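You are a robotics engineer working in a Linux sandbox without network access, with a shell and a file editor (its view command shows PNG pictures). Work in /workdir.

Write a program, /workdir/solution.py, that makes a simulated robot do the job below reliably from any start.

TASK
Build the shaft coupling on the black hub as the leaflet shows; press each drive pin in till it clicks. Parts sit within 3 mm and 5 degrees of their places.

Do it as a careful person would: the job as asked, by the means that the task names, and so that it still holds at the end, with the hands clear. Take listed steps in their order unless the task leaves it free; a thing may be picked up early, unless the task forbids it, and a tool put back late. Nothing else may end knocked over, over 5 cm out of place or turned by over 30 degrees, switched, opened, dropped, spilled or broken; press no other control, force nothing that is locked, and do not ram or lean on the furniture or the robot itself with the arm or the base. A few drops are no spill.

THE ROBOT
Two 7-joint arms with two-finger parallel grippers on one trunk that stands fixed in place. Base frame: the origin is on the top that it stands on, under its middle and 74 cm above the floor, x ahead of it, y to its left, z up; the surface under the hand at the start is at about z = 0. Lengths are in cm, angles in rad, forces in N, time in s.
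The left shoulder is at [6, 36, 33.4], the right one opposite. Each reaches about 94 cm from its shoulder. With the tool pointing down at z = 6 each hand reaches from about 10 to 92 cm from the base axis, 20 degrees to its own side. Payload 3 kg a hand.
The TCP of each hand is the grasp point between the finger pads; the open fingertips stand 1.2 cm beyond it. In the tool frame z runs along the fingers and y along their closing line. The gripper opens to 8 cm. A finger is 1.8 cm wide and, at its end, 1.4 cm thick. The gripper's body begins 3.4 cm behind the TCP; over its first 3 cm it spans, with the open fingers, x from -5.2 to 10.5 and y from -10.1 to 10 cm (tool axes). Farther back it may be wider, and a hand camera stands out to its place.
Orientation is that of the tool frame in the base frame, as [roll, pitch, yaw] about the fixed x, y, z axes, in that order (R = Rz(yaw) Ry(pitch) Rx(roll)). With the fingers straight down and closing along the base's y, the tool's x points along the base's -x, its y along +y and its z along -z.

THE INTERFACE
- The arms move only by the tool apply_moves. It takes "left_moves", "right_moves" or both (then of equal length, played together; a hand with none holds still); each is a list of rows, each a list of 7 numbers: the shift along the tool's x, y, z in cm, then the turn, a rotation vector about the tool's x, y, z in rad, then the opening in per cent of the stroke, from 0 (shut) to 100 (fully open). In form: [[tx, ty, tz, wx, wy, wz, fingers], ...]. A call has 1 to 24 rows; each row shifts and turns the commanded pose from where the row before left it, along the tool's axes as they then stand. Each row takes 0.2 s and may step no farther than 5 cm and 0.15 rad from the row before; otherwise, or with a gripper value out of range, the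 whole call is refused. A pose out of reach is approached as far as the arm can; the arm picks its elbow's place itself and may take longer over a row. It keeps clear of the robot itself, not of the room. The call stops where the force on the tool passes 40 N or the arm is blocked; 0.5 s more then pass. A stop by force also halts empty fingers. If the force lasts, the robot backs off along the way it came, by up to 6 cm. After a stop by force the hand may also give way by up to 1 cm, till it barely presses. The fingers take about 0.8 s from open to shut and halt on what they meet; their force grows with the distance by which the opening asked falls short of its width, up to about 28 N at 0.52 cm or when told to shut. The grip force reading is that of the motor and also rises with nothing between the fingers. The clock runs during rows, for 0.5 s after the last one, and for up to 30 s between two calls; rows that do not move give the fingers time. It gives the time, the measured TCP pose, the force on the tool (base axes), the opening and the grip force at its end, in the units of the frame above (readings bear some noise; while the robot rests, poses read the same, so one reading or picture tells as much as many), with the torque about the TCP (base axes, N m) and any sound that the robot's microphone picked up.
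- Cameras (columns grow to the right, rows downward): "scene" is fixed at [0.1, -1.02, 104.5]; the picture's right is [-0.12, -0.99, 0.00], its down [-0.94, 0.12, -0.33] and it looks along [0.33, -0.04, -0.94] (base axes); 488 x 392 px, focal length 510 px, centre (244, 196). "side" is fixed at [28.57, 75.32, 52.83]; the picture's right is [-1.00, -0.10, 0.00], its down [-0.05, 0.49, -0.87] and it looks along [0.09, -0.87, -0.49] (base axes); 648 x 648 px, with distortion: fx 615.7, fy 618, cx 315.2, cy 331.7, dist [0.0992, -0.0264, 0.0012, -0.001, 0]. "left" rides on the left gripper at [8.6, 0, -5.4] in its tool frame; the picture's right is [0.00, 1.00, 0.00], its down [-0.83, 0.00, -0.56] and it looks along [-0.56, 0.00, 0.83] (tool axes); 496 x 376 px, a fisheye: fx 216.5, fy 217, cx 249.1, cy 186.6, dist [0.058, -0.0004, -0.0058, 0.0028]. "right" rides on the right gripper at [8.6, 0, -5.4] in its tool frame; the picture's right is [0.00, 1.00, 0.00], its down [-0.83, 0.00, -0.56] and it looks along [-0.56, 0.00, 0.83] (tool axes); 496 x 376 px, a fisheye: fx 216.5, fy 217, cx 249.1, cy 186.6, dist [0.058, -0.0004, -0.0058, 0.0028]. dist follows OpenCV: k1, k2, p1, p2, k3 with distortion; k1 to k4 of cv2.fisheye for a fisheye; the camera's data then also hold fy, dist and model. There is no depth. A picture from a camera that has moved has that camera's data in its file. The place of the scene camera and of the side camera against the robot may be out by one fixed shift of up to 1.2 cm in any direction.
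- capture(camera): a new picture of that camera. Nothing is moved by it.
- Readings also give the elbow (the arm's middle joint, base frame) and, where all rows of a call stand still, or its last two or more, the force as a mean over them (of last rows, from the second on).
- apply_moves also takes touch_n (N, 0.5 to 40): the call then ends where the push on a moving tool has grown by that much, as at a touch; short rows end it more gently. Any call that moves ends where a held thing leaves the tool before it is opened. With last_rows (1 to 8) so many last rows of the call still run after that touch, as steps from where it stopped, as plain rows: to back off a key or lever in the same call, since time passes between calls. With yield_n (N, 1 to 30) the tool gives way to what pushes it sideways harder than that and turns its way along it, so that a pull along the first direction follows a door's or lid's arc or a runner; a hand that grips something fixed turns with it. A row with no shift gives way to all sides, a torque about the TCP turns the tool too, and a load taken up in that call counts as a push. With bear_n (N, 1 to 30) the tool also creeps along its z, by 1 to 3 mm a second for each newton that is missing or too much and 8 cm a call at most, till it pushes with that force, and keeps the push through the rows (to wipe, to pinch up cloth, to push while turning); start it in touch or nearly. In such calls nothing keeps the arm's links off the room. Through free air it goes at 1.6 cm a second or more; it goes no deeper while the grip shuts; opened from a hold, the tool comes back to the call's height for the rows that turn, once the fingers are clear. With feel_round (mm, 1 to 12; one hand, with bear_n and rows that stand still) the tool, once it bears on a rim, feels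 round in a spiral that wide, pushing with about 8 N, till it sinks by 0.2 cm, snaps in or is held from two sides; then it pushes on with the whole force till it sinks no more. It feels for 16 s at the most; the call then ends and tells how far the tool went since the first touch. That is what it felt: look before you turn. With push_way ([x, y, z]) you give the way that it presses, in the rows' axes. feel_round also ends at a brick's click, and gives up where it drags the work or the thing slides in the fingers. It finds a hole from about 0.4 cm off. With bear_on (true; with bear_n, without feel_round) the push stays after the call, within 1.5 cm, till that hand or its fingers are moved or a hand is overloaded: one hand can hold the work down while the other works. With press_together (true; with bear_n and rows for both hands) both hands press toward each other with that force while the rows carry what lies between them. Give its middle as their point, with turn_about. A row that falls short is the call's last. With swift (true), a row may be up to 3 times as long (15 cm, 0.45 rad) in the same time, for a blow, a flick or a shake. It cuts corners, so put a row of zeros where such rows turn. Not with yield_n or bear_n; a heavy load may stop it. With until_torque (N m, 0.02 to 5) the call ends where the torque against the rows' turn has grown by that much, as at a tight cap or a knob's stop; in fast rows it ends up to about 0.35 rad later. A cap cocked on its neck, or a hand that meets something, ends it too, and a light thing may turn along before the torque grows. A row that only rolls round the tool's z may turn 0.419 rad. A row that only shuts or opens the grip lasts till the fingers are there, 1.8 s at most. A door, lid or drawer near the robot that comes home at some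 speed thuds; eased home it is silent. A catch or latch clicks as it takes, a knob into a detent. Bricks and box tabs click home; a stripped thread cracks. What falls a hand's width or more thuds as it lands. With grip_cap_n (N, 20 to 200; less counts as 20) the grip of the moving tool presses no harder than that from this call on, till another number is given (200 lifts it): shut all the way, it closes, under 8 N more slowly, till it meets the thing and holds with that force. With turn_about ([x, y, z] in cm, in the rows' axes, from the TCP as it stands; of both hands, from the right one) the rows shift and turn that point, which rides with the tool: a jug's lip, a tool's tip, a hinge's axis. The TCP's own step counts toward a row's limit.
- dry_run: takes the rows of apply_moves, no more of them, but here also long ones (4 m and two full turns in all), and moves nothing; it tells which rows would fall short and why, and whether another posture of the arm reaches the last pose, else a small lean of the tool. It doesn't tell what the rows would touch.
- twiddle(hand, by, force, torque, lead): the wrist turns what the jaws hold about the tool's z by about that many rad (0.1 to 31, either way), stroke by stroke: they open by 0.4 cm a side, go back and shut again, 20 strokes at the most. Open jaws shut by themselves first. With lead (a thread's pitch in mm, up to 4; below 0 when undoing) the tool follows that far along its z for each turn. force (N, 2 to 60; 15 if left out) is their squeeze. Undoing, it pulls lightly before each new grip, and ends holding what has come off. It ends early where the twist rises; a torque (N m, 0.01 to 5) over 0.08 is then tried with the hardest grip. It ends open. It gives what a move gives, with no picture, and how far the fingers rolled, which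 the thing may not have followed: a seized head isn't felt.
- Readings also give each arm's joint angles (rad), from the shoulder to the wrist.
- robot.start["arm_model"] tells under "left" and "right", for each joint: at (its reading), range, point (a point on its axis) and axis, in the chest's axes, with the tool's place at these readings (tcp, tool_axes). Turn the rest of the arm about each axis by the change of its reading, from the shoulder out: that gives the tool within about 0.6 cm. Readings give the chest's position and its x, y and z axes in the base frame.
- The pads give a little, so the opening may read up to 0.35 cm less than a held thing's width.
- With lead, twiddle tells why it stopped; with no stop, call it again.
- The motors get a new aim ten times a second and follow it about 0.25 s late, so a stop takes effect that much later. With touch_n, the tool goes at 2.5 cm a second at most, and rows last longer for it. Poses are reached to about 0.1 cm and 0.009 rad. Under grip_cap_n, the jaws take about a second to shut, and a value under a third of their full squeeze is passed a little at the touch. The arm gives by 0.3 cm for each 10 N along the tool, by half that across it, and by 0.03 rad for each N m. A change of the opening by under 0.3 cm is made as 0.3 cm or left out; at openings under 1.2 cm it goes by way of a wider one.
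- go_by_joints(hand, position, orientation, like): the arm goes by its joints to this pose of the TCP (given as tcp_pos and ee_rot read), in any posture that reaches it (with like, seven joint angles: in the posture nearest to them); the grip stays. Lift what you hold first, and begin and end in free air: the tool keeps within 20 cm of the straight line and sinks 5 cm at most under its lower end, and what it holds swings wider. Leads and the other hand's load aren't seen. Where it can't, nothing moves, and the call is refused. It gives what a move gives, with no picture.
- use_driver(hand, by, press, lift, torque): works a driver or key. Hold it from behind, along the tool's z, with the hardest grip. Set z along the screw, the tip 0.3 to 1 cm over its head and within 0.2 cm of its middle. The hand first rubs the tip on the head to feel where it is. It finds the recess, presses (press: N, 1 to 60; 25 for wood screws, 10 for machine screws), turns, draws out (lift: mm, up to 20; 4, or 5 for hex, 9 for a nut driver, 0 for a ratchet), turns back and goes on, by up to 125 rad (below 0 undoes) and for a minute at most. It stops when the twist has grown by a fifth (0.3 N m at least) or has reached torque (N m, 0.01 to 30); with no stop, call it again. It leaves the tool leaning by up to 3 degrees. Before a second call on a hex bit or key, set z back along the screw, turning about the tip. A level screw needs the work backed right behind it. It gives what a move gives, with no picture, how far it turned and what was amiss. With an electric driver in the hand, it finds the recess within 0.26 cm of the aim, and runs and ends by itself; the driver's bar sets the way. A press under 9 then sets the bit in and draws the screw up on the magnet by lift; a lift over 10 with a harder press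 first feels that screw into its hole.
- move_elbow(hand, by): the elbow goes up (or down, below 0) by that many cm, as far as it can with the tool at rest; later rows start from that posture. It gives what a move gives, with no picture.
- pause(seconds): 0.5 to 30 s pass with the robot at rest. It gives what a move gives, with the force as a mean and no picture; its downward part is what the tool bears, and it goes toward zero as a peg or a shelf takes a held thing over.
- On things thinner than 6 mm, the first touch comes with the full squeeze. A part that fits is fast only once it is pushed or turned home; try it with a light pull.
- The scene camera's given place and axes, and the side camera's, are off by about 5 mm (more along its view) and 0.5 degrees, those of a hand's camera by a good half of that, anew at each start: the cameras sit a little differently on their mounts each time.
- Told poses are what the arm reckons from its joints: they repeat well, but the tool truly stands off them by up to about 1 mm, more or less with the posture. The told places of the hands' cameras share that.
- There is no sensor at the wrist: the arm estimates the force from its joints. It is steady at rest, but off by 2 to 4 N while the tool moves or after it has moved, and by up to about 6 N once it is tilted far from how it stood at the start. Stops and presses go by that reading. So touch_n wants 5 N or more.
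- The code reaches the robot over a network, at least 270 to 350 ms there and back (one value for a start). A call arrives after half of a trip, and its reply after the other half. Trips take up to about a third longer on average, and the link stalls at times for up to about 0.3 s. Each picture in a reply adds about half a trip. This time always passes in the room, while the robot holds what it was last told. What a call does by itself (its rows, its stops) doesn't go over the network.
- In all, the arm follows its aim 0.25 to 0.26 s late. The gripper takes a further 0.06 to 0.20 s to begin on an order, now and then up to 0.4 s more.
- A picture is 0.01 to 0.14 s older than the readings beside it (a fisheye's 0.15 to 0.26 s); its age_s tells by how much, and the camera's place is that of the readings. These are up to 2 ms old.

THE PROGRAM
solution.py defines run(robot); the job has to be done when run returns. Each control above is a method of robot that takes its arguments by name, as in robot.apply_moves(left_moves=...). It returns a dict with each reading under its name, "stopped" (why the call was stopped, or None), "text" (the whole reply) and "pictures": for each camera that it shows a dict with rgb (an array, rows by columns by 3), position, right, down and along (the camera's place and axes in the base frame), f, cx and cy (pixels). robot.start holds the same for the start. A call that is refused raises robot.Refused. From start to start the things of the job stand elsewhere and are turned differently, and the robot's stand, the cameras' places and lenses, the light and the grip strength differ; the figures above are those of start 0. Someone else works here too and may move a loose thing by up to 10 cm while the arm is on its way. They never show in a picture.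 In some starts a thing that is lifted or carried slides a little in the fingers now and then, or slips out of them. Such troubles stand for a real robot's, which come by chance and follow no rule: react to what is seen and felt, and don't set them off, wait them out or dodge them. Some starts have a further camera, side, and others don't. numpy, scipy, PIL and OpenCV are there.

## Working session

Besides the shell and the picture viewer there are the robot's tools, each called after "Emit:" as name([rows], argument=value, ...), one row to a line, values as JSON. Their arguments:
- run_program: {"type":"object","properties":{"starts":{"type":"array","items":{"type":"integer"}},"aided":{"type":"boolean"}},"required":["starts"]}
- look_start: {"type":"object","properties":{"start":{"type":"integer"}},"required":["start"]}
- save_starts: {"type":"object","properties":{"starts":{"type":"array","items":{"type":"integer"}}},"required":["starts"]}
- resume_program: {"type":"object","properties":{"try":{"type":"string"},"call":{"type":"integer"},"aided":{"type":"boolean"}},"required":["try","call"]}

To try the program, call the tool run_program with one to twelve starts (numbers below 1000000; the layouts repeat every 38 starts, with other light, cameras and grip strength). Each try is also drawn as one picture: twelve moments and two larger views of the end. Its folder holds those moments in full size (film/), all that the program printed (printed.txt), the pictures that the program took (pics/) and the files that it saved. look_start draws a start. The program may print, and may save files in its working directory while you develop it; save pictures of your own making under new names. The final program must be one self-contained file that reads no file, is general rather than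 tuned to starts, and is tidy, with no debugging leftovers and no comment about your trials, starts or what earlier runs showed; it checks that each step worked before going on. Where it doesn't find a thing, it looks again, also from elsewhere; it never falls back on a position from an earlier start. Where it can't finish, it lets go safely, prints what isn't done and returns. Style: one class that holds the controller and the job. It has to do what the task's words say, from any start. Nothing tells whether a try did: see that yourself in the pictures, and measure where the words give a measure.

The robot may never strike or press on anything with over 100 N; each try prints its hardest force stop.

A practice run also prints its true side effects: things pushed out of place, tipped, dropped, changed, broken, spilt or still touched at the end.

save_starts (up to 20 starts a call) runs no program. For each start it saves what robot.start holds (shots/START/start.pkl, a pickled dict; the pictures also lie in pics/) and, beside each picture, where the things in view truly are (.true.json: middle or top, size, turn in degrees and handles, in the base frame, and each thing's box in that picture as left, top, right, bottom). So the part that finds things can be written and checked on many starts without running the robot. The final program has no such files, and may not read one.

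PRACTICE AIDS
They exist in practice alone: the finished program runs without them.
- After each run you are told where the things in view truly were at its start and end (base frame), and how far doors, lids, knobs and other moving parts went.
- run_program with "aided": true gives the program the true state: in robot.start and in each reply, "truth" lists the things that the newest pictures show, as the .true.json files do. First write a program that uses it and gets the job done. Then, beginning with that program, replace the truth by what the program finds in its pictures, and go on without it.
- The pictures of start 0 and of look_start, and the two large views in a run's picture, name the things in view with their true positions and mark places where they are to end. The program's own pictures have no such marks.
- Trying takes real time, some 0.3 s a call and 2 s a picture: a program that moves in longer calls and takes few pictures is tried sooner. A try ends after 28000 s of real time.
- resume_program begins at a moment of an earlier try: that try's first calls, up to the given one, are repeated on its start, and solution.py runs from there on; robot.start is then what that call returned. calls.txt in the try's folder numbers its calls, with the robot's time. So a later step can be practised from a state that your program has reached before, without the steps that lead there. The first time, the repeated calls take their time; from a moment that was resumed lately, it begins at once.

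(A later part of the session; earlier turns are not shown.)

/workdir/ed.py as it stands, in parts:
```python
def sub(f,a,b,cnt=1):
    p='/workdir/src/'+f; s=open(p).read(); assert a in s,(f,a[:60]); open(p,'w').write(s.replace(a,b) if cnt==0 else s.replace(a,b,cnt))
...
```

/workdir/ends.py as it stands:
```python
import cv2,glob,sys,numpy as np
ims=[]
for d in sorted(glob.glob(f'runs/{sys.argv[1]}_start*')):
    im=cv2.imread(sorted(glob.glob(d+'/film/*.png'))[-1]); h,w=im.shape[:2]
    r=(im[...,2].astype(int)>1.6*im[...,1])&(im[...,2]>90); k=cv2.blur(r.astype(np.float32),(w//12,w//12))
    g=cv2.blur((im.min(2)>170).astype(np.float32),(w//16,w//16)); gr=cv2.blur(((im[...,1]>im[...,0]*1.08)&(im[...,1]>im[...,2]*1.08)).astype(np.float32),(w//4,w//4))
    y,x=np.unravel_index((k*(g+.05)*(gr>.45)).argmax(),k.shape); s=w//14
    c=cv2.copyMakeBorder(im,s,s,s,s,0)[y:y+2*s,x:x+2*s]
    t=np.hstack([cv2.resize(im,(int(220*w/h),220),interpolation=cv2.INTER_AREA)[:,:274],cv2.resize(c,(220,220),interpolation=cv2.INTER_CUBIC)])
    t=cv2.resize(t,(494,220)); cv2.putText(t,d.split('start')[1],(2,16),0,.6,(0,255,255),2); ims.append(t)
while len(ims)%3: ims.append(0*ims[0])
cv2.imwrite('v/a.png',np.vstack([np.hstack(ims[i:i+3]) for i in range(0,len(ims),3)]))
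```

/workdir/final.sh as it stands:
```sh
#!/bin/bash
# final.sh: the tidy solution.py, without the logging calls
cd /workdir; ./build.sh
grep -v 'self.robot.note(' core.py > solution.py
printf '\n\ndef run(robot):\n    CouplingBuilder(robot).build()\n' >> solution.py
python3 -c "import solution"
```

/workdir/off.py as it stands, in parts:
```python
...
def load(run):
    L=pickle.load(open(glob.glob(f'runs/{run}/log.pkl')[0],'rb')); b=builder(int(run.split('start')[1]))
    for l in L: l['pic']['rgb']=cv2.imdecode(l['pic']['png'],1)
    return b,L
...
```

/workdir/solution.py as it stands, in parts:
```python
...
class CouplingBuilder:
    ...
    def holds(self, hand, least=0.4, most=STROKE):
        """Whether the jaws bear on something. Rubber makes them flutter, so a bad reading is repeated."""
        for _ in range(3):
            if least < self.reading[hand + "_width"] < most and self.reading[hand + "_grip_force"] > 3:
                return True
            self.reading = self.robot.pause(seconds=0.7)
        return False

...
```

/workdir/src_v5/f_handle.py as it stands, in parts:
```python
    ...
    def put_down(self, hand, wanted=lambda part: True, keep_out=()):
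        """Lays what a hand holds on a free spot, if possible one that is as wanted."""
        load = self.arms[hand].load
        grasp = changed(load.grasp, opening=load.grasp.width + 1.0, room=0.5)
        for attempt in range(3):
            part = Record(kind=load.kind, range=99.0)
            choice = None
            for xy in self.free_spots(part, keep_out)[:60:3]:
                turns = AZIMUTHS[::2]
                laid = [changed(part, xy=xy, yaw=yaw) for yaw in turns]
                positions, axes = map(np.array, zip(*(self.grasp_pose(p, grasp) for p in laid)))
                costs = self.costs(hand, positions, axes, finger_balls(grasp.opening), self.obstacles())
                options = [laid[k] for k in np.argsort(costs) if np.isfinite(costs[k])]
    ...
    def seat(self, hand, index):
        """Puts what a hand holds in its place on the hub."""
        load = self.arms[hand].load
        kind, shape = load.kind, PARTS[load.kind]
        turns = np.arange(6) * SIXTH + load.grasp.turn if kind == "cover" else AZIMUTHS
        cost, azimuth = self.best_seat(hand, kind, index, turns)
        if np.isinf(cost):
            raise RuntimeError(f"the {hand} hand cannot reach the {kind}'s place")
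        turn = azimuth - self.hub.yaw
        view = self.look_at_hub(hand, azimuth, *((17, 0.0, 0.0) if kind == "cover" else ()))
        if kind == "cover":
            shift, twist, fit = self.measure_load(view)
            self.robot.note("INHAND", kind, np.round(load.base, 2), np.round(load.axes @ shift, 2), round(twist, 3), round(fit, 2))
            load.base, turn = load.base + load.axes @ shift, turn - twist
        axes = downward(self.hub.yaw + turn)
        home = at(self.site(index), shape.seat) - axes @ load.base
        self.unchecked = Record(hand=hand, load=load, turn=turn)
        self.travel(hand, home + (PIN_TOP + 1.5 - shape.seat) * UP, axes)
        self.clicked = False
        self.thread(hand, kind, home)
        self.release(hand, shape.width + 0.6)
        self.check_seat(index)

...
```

```bash
cd /workdir && grep -h "INHAND" runs/02[1-4]*/out.txt | cut -c1-150; grep -n "robot.note" src/*.py | cut -c1-140
```

```text
INHAND cover [ 0.06 -0.    3.65] [-0.  -0.   0.1] 0.001 0.53
INHAND cover [0.04 0.   3.64] [-0.03  0.05  0.14] 0.002 0.51
INHAND cover [0.05 0.   3.72] [-0.08  0.05  0.07] -0.007 0.59
INHAND cover [ 0.03 -0.    3.7 ] [-0.1   0.03  0.14] 0.0 0.53
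INHAND cover [ 0.08 -0.    3.65] [ 0.01 -0.09  0.11] 0.005 0.53
INHAND cover [-0.03 -0.    3.68] [0.15 0.06 0.36] 0.001 0.55
INHAND cover [0.01 0.   3.69] [ 0.05 -0.05  0.06] 0.005 0.45
INHAND cover [ 0.   -0.    3.66] [-0.17 -0.    0.12] 0.003 0.48
INHAND cover [-0.02  0.    3.7 ] [ 0.01 -0.05  0.07] -0.004 0.54
INHAND cover [-0.02  0.    3.58] [0.04 0.07 0.21] -0.003 0.51
INHAND cover [0.03 0.   3.59] [-0.09  0.04  0.1 ] 0.006 0.51
INHAND cover [-0.05  0.    3.67] [-0.04 -0.06  0.08] 0.0 0.5
INHAND cover [-0.02 -0.    3.67] [-0.06  0.04  0.06] 0.003 0.52
INHAND cover [-0.02 -0.    3.61] [-0.09  0.1   0.14] 0.002 0.58
INHAND cover [-0.03 -0.    3.66] [0.07 0.06 0.18] 0.007 0.5
INHAND cover [-0.02  0.    3.73] [-0.02  0.05  0.17] -0.002 0.48
INHAND cover [0.05 0.   3.67] [0.01 0.04 0.06] 0.002 0.54
INHAND cover [0.06 0.   3.62] [ 0.05 -0.12  0.16] 0.01 0.48
INHAND cover [-0.   -0.    3.64] [ 0.05 -0.12  0.09] -0.017 0.49
INHAND cover [0.  0.  3.7] [-0.11  0.03  0.05] 0.001 0.62
INHAND cover [ 0.03 -0.    3.67] [-0.08  0.1   0.12] 0.002 0.55
INHAND cover [-0.01 -0.    3.67] [-0.07 -0.07  0.1 ] -0.003 0.53
INHAND cover [-0.06  0.    3.65] [-0.06 -0.09  0.28] -0.003 0.52
INHAND cover [0.01 0.   3.7 ] [-0.01  0.14  0.18] 0.003 0.57
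INHAND cover [ 0.04 -0.    3.68] [0.2  0.14 0.11] -0.0 0.5
INHAND cover [-0.02 -0.    3.68] [-0.13 -0.06  0.12] 0.0 0.57
INHAND cover [-0.03  0.    3.66] [-0.02 -0.14  0.09] -0.006 0.57
INHAND cover [0.02 0.   3.65] [0.34 0.03 0.08] -0.002 0.51
INHAND cover [-0.04 -0.    3.63] [-0.13 -0.08  0.23] 0.0 0.5
INHAND cover [-0.03  0.    3.65] [ 0.06 -0.12  0.1 ] -0.005 0.46
INHAND cover [-0.02  0.    3.71] [ 0.07 -0.02  0.13] -0.003 0.48
INHAND cover [ 0.07 -0.    3.65] [0.07 0.04 0.13] 0.002 0.6
INHAND cover [-0.03  0.    3.66] [-0.19 -0.01  0.14] 0.004 0.5
INHAND cover [-0.02 -0.    3.66] [-0.06 -0.    0.24] -0.004 0.49
INHAND cover [0.04 0.   3.65] [-0.17  0.06  0.16] 0.003 0.57
INHAND cover [ 0.04 -0.    3.64] [-0.14 -0.03  0.17] -0.002 0.48
INHAND cover [ 0.01 -0.    3.67] [0.08 0.   0.12] -0.0 0.54
src/f_handle.py:131:        self.robot.note("SHORT", kind, self.clicked, np.round(self.pose(hand)[0] - home, 2))
src/f_handle.py:149:        self.robot.note("PRESS", kind, self.clicked, round(proud, 2))
src/f_handle.py:165:            self.robot.note("INHAND", kind, np.round(load.base, 2), np.round(load.axes @ shift, 2), round(twist, 3), rou
src/f_handle.py:183:        self.robot.note("SHOWS", kind, index, self.clicked, round(proud, 2), self.robot.fitted(kind, self.site(index)))
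src/f_x_stray.py:58:        self.robot.note("LOCATE", kind, near.round(1), round(density.max(), 2), len(body), np.round([x, y, z], 2), rests
src/f_x_stray.py:124:                self.robot.note("DRAG", part.kind, part.xy.round(2), round(top, 2), way.round(2), tilt, ahead, hand)
src/g_job.py:122:                self.robot.note("TROUBLE", trouble)
```

```bash
cd /workdir && python3 - <<'E'
from ed import sub
sub('f_handle.py','''            load.base, turn = load.base + load.axes @ shift, turn - twist
''','''            if fit < 0.25:
                raise RuntimeError("the cover does not sit in the hand as it should")
            load.base, turn = load.base + load.axes @ shift, turn - twist
''')
E
./final.sh && wc solution.py && python3 - <<'E'
import ast,re
src=open('solution.py').read(); t=ast.parse(src)
# unused locals / names
for f in ast.walk(t):
    if isinstance(f,ast.FunctionDef):
        st={n.id for n in ast.walk(f) if isinstance(n,ast.Name) and isinstance(n.ctx,ast.Store)}
        ld={n.id for n in ast.walk(f) if isinstance(n,ast.Name) and isinstance(n.ctx,ast.Load)}
        args={a.arg for a in f.args.args}
        u=(st|args)-ld-{'_','self'}
        if u: print(f.name,u)
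        if len(re.findall(r'\b'+f.name+r'\b',src))<2: print('unused fn',f.name)
for n in t.body:
    if isinstance(n,ast.Assign):
        for x in ast.walk(n.targets[0]):
            if isinstance(x,ast.Name) and len(re.findall(r'\b'+x.id+r'\b',src))<2: print('unused',x.id)
    if isinstance(n,(ast.Import,ast.ImportFrom)):
        for a in n.names:
            nm=a.asname or a.name
            if len(re.findall(r'\b'+nm+r'\b',src))<2: print('unused import',nm)
print(max(map(len,src.splitlines())))
print([l.strip() for l in src.splitlines() if '#' in l and '-----' not in l])
print([l for l in src.splitlines() if 'open(' in l or 'truth' in l or 'print(' in l])
E
```

```text
 1566 10214 86025 solution.py
unused fn __init__
put_down {'attempt'}
132
["# The arm: upper arm, forearm and wrist-to-TCP offsets, each in its own link's axes.", "SELF_GUARD = 10.3  # the robot keeps its hands this far from a shoulder's axis", '# The parts. The "cover" is the silver driven hub. `seat` is the height of a part\'s underside once it is', '# fitted, `grip` that of the TCP over the underside, and `width` what the jaws close on.', 'TRIES, PATIENCE = 20, 1500  # the most tries and seconds for one step', 'self.unchecked = None  # the hand and its load, from the moment that a part may have come off on the hub', 'self.lost = None  # the kind and last place of a part that has fallen or does not lie as it should', 'self.table = np.array([[-5.0, -48.0], [68.0, 48.0]])  # two corners; a cautious guess till it has been seen', 'reach = PIN.height if kind == "pin" and not long else self.span(stray) + 0.5  # of a standing pin, the top shows']
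['                print(f"Trouble: {trouble}")', '                print(f"Trouble: {trouble}")', '            print(f"Giving up: {trouble}")', '        print("Not fitted: " + ", ".join(missing) if missing else "The coupling is built.")']
```

```bash
cd /workdir && python3 - <<'E'
from ed import sub
sub('f_handle.py','for attempt in range(3):','for _ in range(3):')
E
./final.sh && cp solution.py solution_f1.py
```

```text
(no output)
```

Emit:
run_program(starts=[112,113,114,115,116,117,118,119,120,121,122,123])

```text
start 112: the program ran to its end; ended at 1678 s after 805 calls; force stops 2, the hardest at 40 N; side effects: none; picture: runs/025_start112/film.png
truly, at the start (base frame, cm): driving hub middle [29.8, 9.0, 2.7], turned -90.0 degrees; brass collar middle [48.6, 31.7, 0.4], turned -140.0 degrees; rubber buffer middle [25.8, -12.0, 1.0], turned 54.0 degrees; brass collar middle [20.3, 25.8, 0.4], turned -28.0 degrees; rubber buffer middle [40.9, 2.4, 1.0], turned 43.0 degrees; brass collar middle [17.5, 42.3, 0.4], turned -25.0 degrees; rubber buffer middle [22.1, -0.9, 1.0], turned -180.0 degrees; brass collar middle [63.9, 42.7, 0.4], turned 158.0 degrees; rubber buffer middle [11.4, -17.1, 1.0], turned -73.0 degrees; brass collar middle [40.3, 44.3, 0.4], turned 118.0 degrees; rubber buffer middle [46.4, -0.4, 1.0], turned 169.0 degrees; brass collar middle [14.8, 23.3, 0.4], turned -165.0 degrees; rubber buffer middle [12.9, -1.1, 1.0], turned -76.0 degrees; nylon spacer middle [50.0, 21.0, 0.5], turned -80.0 degrees; driven hub middle [44.4, -18.3, 2.3], turned -173.0 degrees; drive pin middle [41.6, 13.7, 0.7], turned -76.0 degrees
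truly, at the end (base frame, cm): driving hub middle [29.7, 9.2, 2.7], turned -93.0 degrees; brass collar middle [33.7, 6.6, 4.2], turned 8.0 degrees; rubber buffer middle [25.5, 7.1, 5.6], turned -20.0 degrees; brass collar middle [25.8, 11.7, 4.2], turned 121.0 degrees; rubber buffer middle [33.9, 11.3, 5.6], turned -70.0 degrees; brass collar middle [29.5, 4.5, 4.2], turned 102.0 degrees; rubber buffer middle [33.7, 6.6, 5.6], turned 132.0 degrees; brass collar middle [30.0, 13.9, 4.2], turned 50.0 degrees; rubber buffer middle [29.5, 4.5, 5.6], turned -61.0 degrees; brass collar middle [33.9, 11.4, 4.2], turned 130.0 degrees; rubber buffer middle [29.9, 13.9, 5.6], turned -55.0 degrees; brass collar middle [25.5, 7.1, 4.2], turned 74.0 degrees; rubber buffer middle [25.7, 11.7, 5.6], turned -73.0 degrees; nylon spacer middle [29.7, 9.2, 4.3], turned -82.0 degrees; driven hub middle [29.6, 9.2, 7.0], turned -153.0 degrees; drive pin middle [29.5, 4.5, 4.6], turned -58.0 degrees
Trouble: the right hand has not got hold of the spacer
Trouble: the pin does not go home
Trouble: the collar does not go home
Trouble: the buffer does not go home
The coupling is built.

start 113: the program ran to its end; ended at 1386 s after 666 calls; force stops 0; side effects: none; picture: runs/025_start113/film.png
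truly, at the start (base frame, cm): driving hub middle [25.3, 1.9, 2.7], turned -175.0 degrees; brass collar middle [17.1, 22.3, 0.4], turned -57.0 degrees; rubber buffer middle [19.8, -29.1, 1.0], turned 22.0 degrees; brass collar middle [18.9, 17.1, 0.4], turned -58.0 degrees; rubber buffer middle [15.3, -13.3, 1.0], turned 75.0 degrees; brass collar middle [52.0, 36.4, 0.4], turned -51.0 degrees; rubber buffer middle [50.7, -11.5, 1.0], turned 80.0 degrees; brass collar middle [50.5, 22.5, 0.4], turned -34.0 degrees; rubber buffer middle [24.6, -22.2, 1.0], turned -120.0 degrees; brass collar middle [43.2, 27.4, 0.4], turned 139.0 degrees; rubber buffer middle [27.2, 18.4, 1.0], turned -95.0 degrees; brass collar middle [49.8, 31.4, 0.4], turned 47.0 degrees; rubber buffer middle [40.0, -6.2, 1.0], turned -88.0 degrees; nylon spacer middle [36.9, -12.5, 0.5], turned -137.0 degrees; driven hub middle [37.7, -29.4, 2.3], turned 108.0 degrees; drive pin middle [40.3, 4.0, 0.7], turned -28.0 degrees
truly, at the end (base frame, cm): driving hub middle [25.3, 1.9, 2.7], turned -176.0 degrees; brass collar middle [23.2, -2.3, 4.2], turned 111.0 degrees; rubber buffer middle [27.9, -1.9, 5.6], turned 31.0 degrees; brass collar middle [29.9, 2.3, 4.2], turned -130.0 degrees; rubber buffer middle [22.6, 5.8, 5.6], turned -71.0 degrees; brass collar middle [20.6, 1.6, 4.2], turned -167.0 degrees; rubber buffer middle [23.2, -2.2, 5.6], turned -9.0 degrees; brass collar middle [27.9, -1.9, 4.2], turned -161.0 degrees; rubber buffer middle [20.6, 1.6, 5.6], turned -114.0 degrees; brass collar middle [27.3, 6.2, 4.2], turned -8.0 degrees; rubber buffer middle [29.9, 2.3, 5.6], turned -128.0 degrees; brass collar middle [22.6, 5.8, 4.2], turned -129.0 degrees; rubber buffer middle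 [27.3, 6.2, 5.6], turned 170.0 degrees; nylon spacer middle [25.2, 2.0, 4.3], turned -42.0 degrees; driven hub middle [25.2, 2.0, 7.0], turned 4.0 degrees; drive pin middle [27.3, 6.2, 4.6], turned 63.0 degrees
Trouble: the buffer does not go home
The coupling is built.

start 114: the program ran to its end; ended at 1303 s after 620 calls; force stops 0; side effects: none; picture: runs/025_start114/film.png
truly, at the start (base frame, cm): driving hub middle [27.9, -8.6, 2.7], turned 179.0 degrees; brass collar middle [58.8, 23.9, 0.4], turned -175.0 degrees; rubber buffer middle [33.0, -21.9, 1.0], turned 19.0 degrees; brass collar middle [18.8, 7.5, 0.4], turned -16.0 degrees; rubber buffer middle [49.8, -15.9, 1.0], turned -127.0 degrees; brass collar middle [44.7, -28.4, 0.4], turned 44.0 degrees; rubber buffer middle [28.2, -20.0, 1.0], turned -169.0 degrees; brass collar middle [44.2, 10.5, 0.4], turned -134.0 degrees; rubber buffer middle [13.5, -20.5, 1.0], turned -105.0 degrees; brass collar middle [42.5, 28.2, 0.4], turned 177.0 degrees; rubber buffer middle [23.1, -28.8, 1.0], turned 177.0 degrees; brass collar middle [17.1, 16.1, 0.4], turned 65.0 degrees; rubber buffer middle [37.7, -18.9, 1.0], turned 92.0 degrees; nylon spacer middle [51.7, -5.0, 0.5], turned 2.0 degrees; driven hub middle [38.9, -42.5, 2.3], turned -101.0 degrees; drive pin middle [41.8, -2.5, 0.7], turned -170.0 degrees
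truly, at the end (base frame, cm): driving hub middle [27.8, -8.6, 2.7], turned 176.0 degrees; brass collar middle [29.8, -12.9, 4.2], turned 165.0 degrees; rubber buffer middle [30.4, -4.7, 5.6], turned 29.0 degrees; brass collar middle [32.4, -8.9, 4.2], turned -140.0 degrees; rubber buffer middle [23.1, -8.2, 5.6], turned 71.0 degrees; brass collar middle [25.7, -4.4, 4.2], turned 144.0 degrees; rubber buffer middle [32.5, -8.9, 5.6], turned 73.0 degrees; brass collar middle [30.4, -4.7, 4.2], turned 58.0 degrees; rubber buffer middle [25.2, -12.5, 5.6], turned -65.0 degrees; brass collar middle [25.1, -12.5, 4.2], turned 53.0 degrees; rubber buffer middle [29.8, -12.8, 5.6], turned 6.0 degrees; brass collar middle [23.1, -8.2, 4.2], turned 62.0 degrees; rubber buffer middle [25.8, -4.4, 5.6], turned 90.0 degrees; nylon spacer middle [27.7, -8.6, 4.3], turned -48.0 degrees; driven hub middle [27.8, -8.6, 7.0], turned -124.0 degrees; drive pin middle [32.4, -9.0, 4.6], turned -2.0 degrees
Trouble: the pin slipped out of the right hand
Trouble: the pin slipped out of the right hand
The coupling is built.

start 115: the program ran to its end; ended at 1717 s after 813 calls; force stops 2, the hardest at 40 N; side effects: none; picture: runs/025_start115/film.png
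truly, at the start (base frame, cm): driving hub middle [17.7, 14.2, 2.7], turned -131.0 degrees; brass collar middle [22.3, 45.0, 0.4], turned -109.0 degrees; rubber buffer middle [22.2, -6.0, 1.0], turned 44.0 degrees; brass collar middle [38.6, 24.3, 0.4], turned 124.0 degrees; rubber buffer middle [16.7, -9.5, 1.0], turned 173.0 degrees; brass collar middle [19.7, 32.7, 0.4], turned 80.0 degrees; rubber buffer middle [24.3, -15.9, 1.0], turned 87.0 degrees; brass collar middle [46.4, 21.1, 0.4], turned 45.0 degrees; rubber buffer middle [34.4, 8.0, 1.0], turned -147.0 degrees; brass collar middle [44.6, 48.9, 0.4], turned 83.0 degrees; rubber buffer middle [26.2, -23.8, 1.0], turned 18.0 degrees; brass collar middle [52.1, 43.3, 0.4], turned -101.0 degrees; rubber buffer middle [19.8, -16.5, 1.0], turned -13.0 degrees; nylon spacer middle [43.5, 13.2, 0.5], turned 21.0 degrees; driven hub middle [40.1, -9.2, 2.3], turned -178.0 degrees; drive pin middle [43.6, 35.9, 0.7], turned -126.0 degrees
truly, at the end (base frame, cm): driving hub middle [20.7, 9.5, 2.7], turned -127.0 degrees; brass collar middle [16.1, 10.1, 4.2], turned 68.0 degrees; rubber buffer middle [23.5, 13.3, 5.6], turned 68.0 degrees; brass collar middle [25.4, 9.0, 4.2], turned 100.0 degrees; rubber buffer middle [18.9, 13.8, 5.6], turned -50.0 degrees; brass collar middle [18.9, 13.8, 4.2], turned -63.0 degrees; rubber buffer middle [16.1, 10.1, 5.6], turned 128.0 degrees; brass collar middle [23.5, 13.3, 4.2], turned 99.0 degrees; rubber buffer middle [25.4, 9.0, 5.6], turned 69.0 degrees; brass collar middle [17.9, 5.7, 4.2], turned 91.0 degrees; rubber buffer middle [22.6, 5.2, 5.6], turned 106.0 degrees; brass collar middle [22.5, 5.2, 4.2], turned -115.0 degrees; rubber buffer middle [17.9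, 5.8, 5.6], turned -111.0 degrees; nylon spacer middle [20.7, 9.5, 4.3], turned -1.0 degrees; driven hub middle [20.7, 9.5, 7.0], turned -127.0 degrees; drive pin middle [23.5, 13.2, 4.6], turned 54.0 degrees
Trouble: the left arm does not get to [ 4. 14.  6.]
Trouble: the left arm does not get to [ 5. 14.  6.]
Trouble: the left arm does not get to [ 4. 14.  6.]
Trouble: the left arm does not get to [ 5. 14.  6.]
Trouble: the left arm does not get to [ 4. 14.  6.]
Trouble: the left arm does not get to [ 5. 14.  6.]
Trouble: no hand can get at the pin
Trouble: no hand can get at the pin
Trouble: no hand can get at the pin
Trouble: no hand can get at the pin
Trouble: no hand can get at the pin
Trouble: no hand can get at the pin
Trouble: no hand can get at the pin
Trouble: no hand can look at [38. 16.  0.]
Trouble: the collar slipped out of the right hand
Trouble: the collar slipped out of the right hand
Trouble: the collar slipped out of the right hand
The coupling is built.

start 116: the program ran to its end; ended at 1315 s after 611 calls; force stops 0; side effects: none; picture: runs/025_start116/film.png
truly, at the start (base frame, cm): driving hub middle [31.6, -9.2, 2.7], turned 89.0 degrees; brass collar middle [32.6, 33.2, 0.4], turned 124.0 degrees; rubber buffer middle [27.7, 11.4, 1.0], turned 174.0 degrees; brass collar middle [31.2, 24.9, 0.4], turned -43.0 degrees; rubber buffer middle [10.9, -18.2, 1.0], turned 119.0 degrees; brass collar middle [39.4, -21.1, 0.4], turned 21.0 degrees; rubber buffer middle [33.0, -19.6, 1.0], turned 37.0 degrees; brass collar middle [19.1, 17.2, 0.4], turned -107.0 degrees; rubber buffer middle [21.2, -10.5, 1.0], turned -68.0 degrees; brass collar middle [12.6, -4.0, 0.4], turned 156.0 degrees; rubber buffer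 middle [24.2, -36.7, 1.0], turned -115.0 degrees; brass collar middle [55.2, 16.3, 0.4], turned -153.0 degrees; rubber buffer middle [53.8, 2.4, 1.0], turned -180.0 degrees; nylon spacer middle [45.2, -3.7, 0.5], turned -19.0 degrees; driven hub middle [42.2, -36.5, 2.3], turned -78.0 degrees; drive pin middle [41.8, 2.5, 0.7], turned -155.0 degrees
truly, at the end (base frame, cm): driving hub middle [31.6, -9.3, 2.7], turned 89.0 degrees; brass collar middle [35.7, -11.7, 4.2], turned -48.0 degrees; rubber buffer middle [27.6, -6.9, 5.6], turned -168.0 degrees; brass collar middle [27.5, -11.6, 4.2], turned 73.0 degrees; rubber buffer middle [31.6, -14.0, 5.6], turned -17.0 degrees; brass collar middle [35.8, -7.0, 4.2], turned -103.0 degrees; rubber buffer middle [35.8, -7.0, 5.6], turned 14.0 degrees; brass collar middle [27.6, -6.9, 4.2], turned 161.0 degrees; rubber buffer middle [31.7, -4.6, 5.6], turned 16.0 degrees; brass collar middle [31.7, -4.6, 4.2], turned -50.0 degrees; rubber buffer middle [35.7, -11.6, 5.6], turned 60.0 degrees; brass collar middle [31.6, -14.0, 4.2], turned -167.0 degrees; rubber buffer middle [27.6, -11.5, 5.6], turned 58.0 degrees; nylon spacer middle [31.7, -9.2, 4.3], turned 114.0 degrees; driven hub middle [31.7, -9.3, 7.0], turned -31.0 degrees; drive pin middle [31.7, -4.6, 4.6], turned 130.0 degrees
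Trouble: the right hand has not got hold of the pin
The coupling is built.

start 117: the program ran to its end; ended at 1458 s after 673 calls; force stops 0; side effects: none; picture: runs/025_start117/film.png
truly, at the start (base frame, cm): driving hub middle [14.8, 1.9, 2.7], turned -167.0 degrees; brass collar middle [26.4, 5.3, 0.4], turned 146.0 degrees; rubber buffer middle [23.0, 14.9, 1.0], turned -174.0 degrees; brass collar middle [22.9, 24.0, 0.4], turned 43.0 degrees; rubber buffer middle [45.3, -22.0, 1.0], turned 10.0 degrees; brass collar middle [48.4, 25.1, 0.4], turned -17.0 degrees; rubber buffer middle [28.8, -3.1, 1.0], turned 85.0 degrees; brass collar middle [53.1, 10.6, 0.4], turned -104.0 degrees; rubber buffer middle [49.2, -14.7, 1.0], turned 71.0 degrees; brass collar middle [30.1, 34.3, 0.4], turned -14.0 degrees; rubber buffer middle [36.7, -10.4, 1.0], turned -148.0 degrees; brass collar middle [28.1, 14.7, 0.4], turned -76.0 degrees; rubber buffer middle [25.3, -20.3, 1.0], turned -97.0 degrees; nylon spacer middle [45.1, -4.9, 0.5], turned 88.0 degrees; driven hub middle [28.8, -37.3, 2.3], turned 179.0 degrees; drive pin middle [36.2, 38.1, 0.7], turned 143.0 degrees
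truly, at the end (base frame, cm): driving hub middle [22.4, 2.0, 2.7], turned -169.0 degrees; brass collar middle [23.9, 6.4, 4.2], turned -24.0 degrees; rubber buffer middle [27.0, 2.9, 5.6], turned -33.0 degrees; brass collar middle [25.5, -1.5, 4.2], turned 99.0 degrees; rubber buffer middle [25.5, -1.5, 5.6], turned -79.0 degrees; brass collar middle [20.9, -2.5, 4.2], turned 39.0 degrees; rubber buffer middle [19.3, 5.5, 5.6], turned -144.0 degrees; brass collar middle [19.3, 5.5, 4.2], turned 27.0 degrees; rubber buffer middle [20.9, -2.5, 5.6], turned -149.0 degrees; brass collar middle [17.8, 1.1, 4.2], turned -78.0 degrees; rubber buffer middle [23.9, 6.4, 5.6], turned -136.0 degrees; brass collar middle [27.0, 3.0, 4.2], turned 87.0 degrees; rubber buffer middle [17.8, 1.0, 5.6], turned -94.0 degrees; nylon spacer middle [22.4, 1.9, 4.3], turned -62.0 degrees; driven hub middle [22.4, 2.0, 7.0], turned 132.0 degrees; drive pin middle [25.5, -1.5, 4.6], turned -32.0 degrees
The coupling is built.

start 118: the program ran to its end; ended at 1250 s after 591 calls; force stops 0; side effects: none; picture: runs/025_start118/film.png
truly, at the start (base frame, cm): driving hub middle [29.0, 5.4, 2.7], turned 32.0 degrees; brass collar middle [51.3, 30.3, 0.4], turned -121.0 degrees; rubber buffer middle [27.4, -8.4, 1.0], turned -62.0 degrees; brass collar middle [45.1, 24.9, 0.4], turned 136.0 degrees; rubber buffer middle [36.3, -33.1, 1.0], turned -114.0 degrees; brass collar middle [50.5, 7.3, 0.4], turned 8.0 degrees; rubber buffer middle [29.8, -28.5, 1.0], turned 3.0 degrees; brass collar middle [24.9, 23.2, 0.4], turned -69.0 degrees; rubber buffer middle [42.1, 2.8, 1.0], turned 0.0 degrees; brass collar middle [30.4, 35.0, 0.4], turned -28.0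 degrees; rubber buffer middle [51.1, -7.1, 1.0], turned -149.0 degrees; brass collar middle [57.9, 27.8, 0.4], turned -135.0 degrees; rubber buffer middle [17.0, -12.2, 1.0], turned 166.0 degrees; nylon spacer middle [42.9, -4.5, 0.5], turned -163.0 degrees; driven hub middle [39.8, -17.3, 2.3], turned -93.0 degrees; drive pin middle [43.5, 39.0, 0.7], turned 7.0 degrees
truly, at the end (base frame, cm): driving hub middle [29.0, 5.4, 2.7], turned 32.0 degrees; brass collar middle [25.0, 3.0, 4.2], turned 76.0 degrees; rubber buffer middle [33.0, 8.0, 5.6], turned -44.0 degrees; brass collar middle [24.9, 7.7, 4.2], turned -55.0 degrees; rubber buffer middle [29.1, 0.7, 5.6], turned 32.0 degrees; brass collar middle [33.0, 7.9, 4.2], turned 24.0 degrees; rubber buffer middle [25.0, 3.0, 5.6], turned 5.0 degrees; brass collar middle [33.1, 3.2, 4.2], turned 20.0 degrees; rubber buffer middle [33.1, 3.2, 5.6], turned -178.0 degrees; brass collar middle [28.8, 10.1, 4.2], turned 168.0 degrees; rubber buffer middle [24.8, 7.7, 5.6], turned 39.0 degrees; brass collar middle [29.1, 0.7, 4.2], turned 31.0 degrees; rubber buffer middle [28.8, 10.2, 5.6], turned -73.0 degrees; nylon spacer middle [29.0, 5.4, 4.3], turned -71.0 degrees; driven hub middle [29.0, 5.5, 7.0], turned -88.0 degrees; drive pin middle [25.0, 3.0, 4.6], turned -132.0 degrees
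Trouble: the right hand has not got hold of the collar
The coupling is built.

start 119: the program ran to its end; ended at 1373 s after 663 calls; force stops 1, the hardest at 40 N; side effects: none; picture: runs/025_start119/film.png
truly, at the start (base frame, cm): driving hub middle [27.0, 12.0, 2.7], turned -90.0 degrees; brass collar middle [17.9, 26.4, 0.4], turned -84.0 degrees; rubber buffer middle [20.8, 1.6, 1.0], turned 155.0 degrees; brass collar middle [28.2, 21.4, 0.4], turned -90.0 degrees; rubber buffer middle [37.8, -3.0, 1.0], turned -47.0 degrees; brass collar middle [47.7, 1.1, 0.4], turned -11.0 degrees; rubber buffer middle [14.9, -7.7, 1.0], turned -60.0 degrees; brass collar middle [43.1, 35.6, 0.4], turned -51.0 degrees; rubber buffer middle [38.7, 23.0, 1.0], turned 63.0 degrees; brass collar middle [43.4, 43.7, 0.4], turned -113.0 degrees; rubber buffer middle [46.7, -4.3, 1.0], turned -84.0 degrees; brass collar middle [44.5, 9.9, 0.4], turned 80.0 degrees; rubber buffer middle [22.4, -22.0, 1.0], turned 179.0 degrees; nylon spacer middle [20.6, 35.6, 0.5], turned -5.0 degrees; driven hub middle [39.7, -20.5, 2.3], turned 121.0 degrees; drive pin middle [45.0, 24.1, 0.7], turned -13.0 degrees
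truly, at the end (base frame, cm): driving hub middle [27.1, 11.9, 2.7], turned -93.0 degrees; rubber buffer middle [31.0, 9.4, 5.6], turned 63.0 degrees; brass collar middle [31.0, 9.4, 4.2], turned -64.0 degrees; rubber buffer middle [27.3, 16.6, 5.6], turned -135.0 degrees; brass collar middle [27.3, 16.6, 4.2], turned 64.0 degrees; rubber buffer middle [22.8, 9.7, 5.6], turned -93.0 degrees; brass collar middle [22.9, 9.7, 4.2], turned -100.0 degrees; rubber buffer middle [31.2, 14.0, 5.6], turned -107.0 degrees; brass collar middle [26.9, 7.2, 4.2], turned -71.0 degrees; rubber buffer middle [23.1, 14.4, 5.6], turned 103.0 degrees; brass collar middle [31.3, 14.0, 4.2], turned 107.0 degrees; rubber buffer middle [26.9, 7.2, 5.6], turned 163.0 degrees; nylon spacer middle [27.1, 11.9, 4.3], turned 96.0 degrees; driven hub middle [27.1, 11.9, 7.0], turned -153.0 degrees; drive pin middle [26.9, 7.2, 4.6], turned -87.0 degrees; drive pin middle [31.1, 9.4, 4.6], turned -45.0 degrees
Trouble: the left arm falls short of its goal
The coupling is built.

start 120: the program ran to its end; ended at 1405 s after 691 calls; force stops 0; side effects: none; picture: runs/025_start120/film.png
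truly, at the start (base frame, cm): driving hub middle [33.1, 2.5, 2.7], turned -91.0 degrees; brass collar middle [24.6, 23.6, 0.4], turned 71.0 degrees; rubber buffer middle [10.6, -6.2, 1.0], turned -2.0 degrees; brass collar middle [44.1, 19.1, 0.4], turned 40.0 degrees; rubber buffer middle [30.4, -24.1, 1.0], turned 149.0 degrees; brass collar middle [34.2, 36.5, 0.4], turned -174.0 degrees; rubber buffer middle [22.0, -11.1, 1.0], turned -91.0 degrees; brass collar middle [44.3, 29.3, 0.4], turned -103.0 degrees; rubber buffer middle [45.0, -7.2, 1.0], turned 156.0 degrees; brass collar middle [70.1, 28.0, 0.4], turned 5.0 degrees; rubber buffer middle [47.7, -2.1, 1.0], turned 61.0 degrees; brass collar middle [49.9, 27.1, 0.4], turned -2.0 degrees; rubber buffer middle [24.3, -31.0, 1.0], turned -7.0 degrees; nylon spacer middle [46.2, 7.6, 0.5], turned 14.0 degrees; driven hub middle [46.5, -19.6, 2.3], turned -175.0 degrees; drive pin middle [11.4, 13.3, 0.7], turned 116.0 degrees
truly, at the end (base frame, cm): driving hub middle [33.3, 2.5, 2.7], turned -91.0 degrees; brass collar middle [33.4, 7.2, 4.2], turned -79.0 degrees; rubber buffer middle [33.1, -2.2, 5.6], turned 174.0 degrees; brass collar middle [37.4, 4.8, 4.2], turned -132.0 degrees; rubber buffer middle [29.1, 0.2, 5.6], turned -106.0 degrees; brass collar middle [33.2, -2.2, 4.2], turned -144.0 degrees; rubber buffer middle [29.2, 4.9, 5.6], turned -93.0 degrees; brass collar middle [29.3, 4.9, 4.2], turned -74.0 degrees; rubber buffer middle [33.4, 7.2, 5.6], turned 135.0 degrees; brass collar middle [37.3, 0.0, 4.2], turned 16.0 degrees; rubber buffer middle [37.4, 4.8, 5.6], turned -119.0 degrees; brass collar middle [29.1, 0.2, 4.2], turned 13.0 degrees; rubber buffer middle [37.3,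 0.0, 5.6], turned 59.0 degrees; nylon spacer middle [33.3, 2.5, 4.3], turned 29.0 degrees; driven hub middle [33.3, 2.4, 7.0], turned 29.0 degrees; drive pin middle [37.3, 0.0, 4.6], turned -64.0 degrees
Trouble: the pin slipped out of the right hand
Trouble: the right hand has not got hold of the pin
The coupling is built.

start 121: the program ran to its end; ended at 1277 s after 609 calls; force stops 0; side effects: none; picture: runs/025_start121/film.png
truly, at the start (base frame, cm): driving hub middle [31.8, -0.7, 2.7], turned -91.0 degrees; brass collar middle [40.2, 36.5, 0.4], turned -73.0 degrees; rubber buffer middle [49.8, 6.8, 1.0], turned -116.0 degrees; brass collar middle [23.6, 26.6, 0.4], turned 72.0 degrees; rubber buffer middle [43.3, 11.5, 1.0], turned -98.0 degrees; brass collar middle [36.2, 11.8, 0.4], turned 77.0 degrees; rubber buffer middle [32.4, -19.9, 1.0], turned -180.0 degrees; brass collar middle [49.5, 24.3, 0.4], turned -76.0 degrees; rubber buffer middle [16.9, 11.6, 1.0], turned 129.0 degrees; brass collar middle [54.3, 21.7, 0.4], turned 58.0 degrees; rubber buffer middle [34.7, -13.1, 1.0], turned -127.0 degrees; brass collar middle [65.4, 20.0, 0.4], turned -56.0 degrees; rubber buffer middle [29.8, -27.2, 1.0], turned 131.0 degrees; nylon spacer middle [50.8, -6.9, 0.5], turned -161.0 degrees; driven hub middle [47.1, -22.2, 2.3], turned 3.0 degrees; drive pin middle [41.7, -9.9, 0.7], turned 107.0 degrees
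truly, at the end (base frame, cm): driving hub middle [31.8, -0.8, 2.7], turned -90.0 degrees; brass collar middle [27.7, -3.1, 4.2], turned -76.0 degrees; rubber buffer middle [31.8, -5.4, 5.6], turned 155.0 degrees; brass collar middle [31.8, -5.5, 4.2], turned 57.0 degrees; rubber buffer middle [31.9, 4.0, 5.6], turned -165.0 degrees; brass collar middle [35.9, 1.6, 4.2], turned -179.0 degrees; rubber buffer middle [27.8, 1.6, 5.6], turned 15.0 degrees; brass collar middle [31.9, 3.9, 4.2], turned -165.0 degrees; rubber buffer middle [27.8, -3.1, 5.6], turned 149.0 degrees; brass collar middle [27.8, 1.6, 4.2], turned -155.0 degrees; rubber buffer middle [35.9, 1.6, 5.6], turned -168.0 degrees; brass collar middle [35.9, -3.1, 4.2], turned -13.0 degrees; rubber buffer middle [35.9, -3.1, 5.6], turned 11.0 degrees; nylon spacer middle [31.8, -0.7, 4.3], turned -56.0 degrees; driven hub middle [31.9, -0.7, 7.0], turned 90.0 degrees; drive pin middle [31.9, 3.9, 4.6], turned 91.0 degrees
Trouble: the right hand has not got hold of the spacer
Trouble: the right arm does not get to [42. 15. 18.]
The coupling is built.

start 122: the program ran to its end; ended at 1345 s after 639 calls; force stops 0; side effects: none; picture: runs/025_start122/film.png
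truly, at the start (base frame, cm): driving hub middle [20.6, 12.0, 2.7], turned -157.0 degrees; brass collar middle [51.0, 33.9, 0.4], turned -137.0 degrees; rubber buffer middle [38.0, 4.5, 1.0], turned 161.0 degrees; brass collar middle [17.8, 40.4, 0.4], turned -148.0 degrees; rubber buffer middle [26.0, -10.8, 1.0], turned -33.0 degrees; brass collar middle [24.4, 34.5, 0.4], turned 145.0 degrees; rubber buffer middle [27.8, -3.1, 1.0], turned -44.0 degrees; brass collar middle [34.6, 9.4, 0.4], turned -127.0 degrees; rubber buffer middle [15.6, -19.7, 1.0], turned 62.0 degrees; brass collar middle [53.3, 42.5, 0.4], turned 179.0 degrees; rubber buffer middle [51.7, 8.8, 1.0], turned 82.0 degrees; brass collar middle [44.9, 27.3, 0.4], turned -105.0 degrees; rubber buffer middle [45.6, 3.5, 1.0], turned 168.0 degrees; nylon spacer middle [34.6, 17.6, 0.5], turned -91.0 degrees; driven hub middle [41.2, -8.1, 2.3], turned -81.0 degrees; drive pin middle [28.4, 23.9, 0.7], turned 7.0 degrees
truly, at the end (base frame, cm): driving hub middle [21.5, 10.5, 2.7], turned -158.0 degrees; brass collar middle [20.9, 5.8, 4.2], turned 128.0 degrees; rubber buffer middle [22.1, 15.1, 5.6], turned 127.0 degrees; brass collar middle [17.8, 13.3, 4.2], turned 38.0 degrees; rubber buffer middle [17.8, 13.3, 5.6], turned 65.0 degrees; brass collar middle [17.2, 8.7, 4.2], turned -116.0 degrees; rubber buffer middle [25.8, 12.3, 5.6], turned -143.0 degrees; brass collar middle [25.9, 12.3, 4.2], turned 70.0 degrees; rubber buffer middle [25.2, 7.6, 5.6], turned -24.0 degrees; brass collar middle [25.2, 7.6, 4.2], turned 157.0 degrees; rubber buffer middle [20.9, 5.8, 5.6], turned -171.0 degrees; brass collar middle [22.1, 15.1, 4.2], turned -173.0 degrees; rubber buffer middle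 [17.2, 8.6, 5.6], turned -149.0 degrees; nylon spacer middle [21.5, 10.5, 4.3], turned 142.0 degrees; driven hub middle [21.5, 10.5, 7.0], turned -37.0 degrees; drive pin middle [20.9, 5.8, 4.6], turned -93.0 degrees
The coupling is built.

start 123: the program ran to its end; ended at 1327 s after 625 calls; force stops 0; side effects: none; picture: runs/025_start123/film.png
truly, at the start (base frame, cm): driving hub middle [16.6, 19.1, 2.7], turned 114.0 degrees; brass collar middle [21.5, -1.9, 0.4], turned -170.0 degrees; rubber buffer middle [24.6, -19.1, 1.0], turned 10.0 degrees; brass collar middle [42.7, -9.0, 0.4], turned -53.0 degrees; rubber buffer middle [13.5, -11.4, 1.0], turned 51.0 degrees; brass collar middle [28.5, -1.3, 0.4], turned -13.0 degrees; rubber buffer middle [39.5, -4.1, 1.0], turned 154.0 degrees; brass collar middle [44.8, -2.7, 0.4], turned 9.0 degrees; rubber buffer middle [10.1, -18.3, 1.0], turned -156.0 degrees; brass collar middle [56.7, 36.6, 0.4], turned -127.0 degrees; rubber buffer middle [24.3, -29.8, 1.0], turned -178.0 degrees; brass collar middle [50.9, 6.3, 0.4], turned 26.0 degrees; rubber buffer middle [33.7, -5.0, 1.0], turned 160.0 degrees; nylon spacer middle [50.9, -7.6, 0.5], turned -157.0 degrees; driven hub middle [43.2, -20.4, 2.3], turned 12.0 degrees; drive pin middle [38.2, 2.8, 0.7], turned 152.0 degrees
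truly, at the end (base frame, cm): driving hub middle [22.3, 10.3, 2.7], turned 109.0 degrees; brass collar middle [27.0, 9.5, 4.2], turned 77.0 degrees; rubber buffer middle [17.7, 11.2, 5.6], turned 70.0 degrees; brass collar middle [17.7, 11.2, 4.2], turned 157.0 degrees; rubber buffer middle [20.8, 14.7, 5.6], turned -156.0 degrees; brass collar middle [25.4, 13.9, 4.2], turned -55.0 degrees; rubber buffer middle [25.4, 13.9, 5.6], turned 54.0 degrees; brass collar middle [20.8, 14.8, 4.2], turned 151.0 degrees; rubber buffer middle [19.3, 6.7, 5.6], turned 178.0 degrees; brass collar middle [23.9, 5.9, 4.2], turned 131.0 degrees; rubber buffer middle [23.9, 5.8, 5.6], turned 139.0 degrees; brass collar middle [19.2, 6.8, 4.2], turned -106.0 degrees; rubber buffer middle [26.9, 9.4, 5.6], turned 1.0 degrees; nylon spacer middle [22.3, 10.4, 4.3], turned 70.0 degrees; driven hub middle [22.4, 10.3, 7.0], turned 49.0 degrees; drive pin middle [20.8, 14.8, 4.6], turned 112.0 degrees
The coupling is built.
```

```bash
cd /workdir && python3 ends.py 025 && ls runs/025_start115 && ls runs/025_start115/film
```

```text
calls.txt
film
film.png
pics
printed.txt
solution.py
00_0s.png
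01_57s.png
02_111s.png
03_185s.png
04_274s.png
05_426s.png
06_591s.png
07_865s.png
08_1011s.png
09_1248s.png
10_1461s.png
11_1717s.png
```

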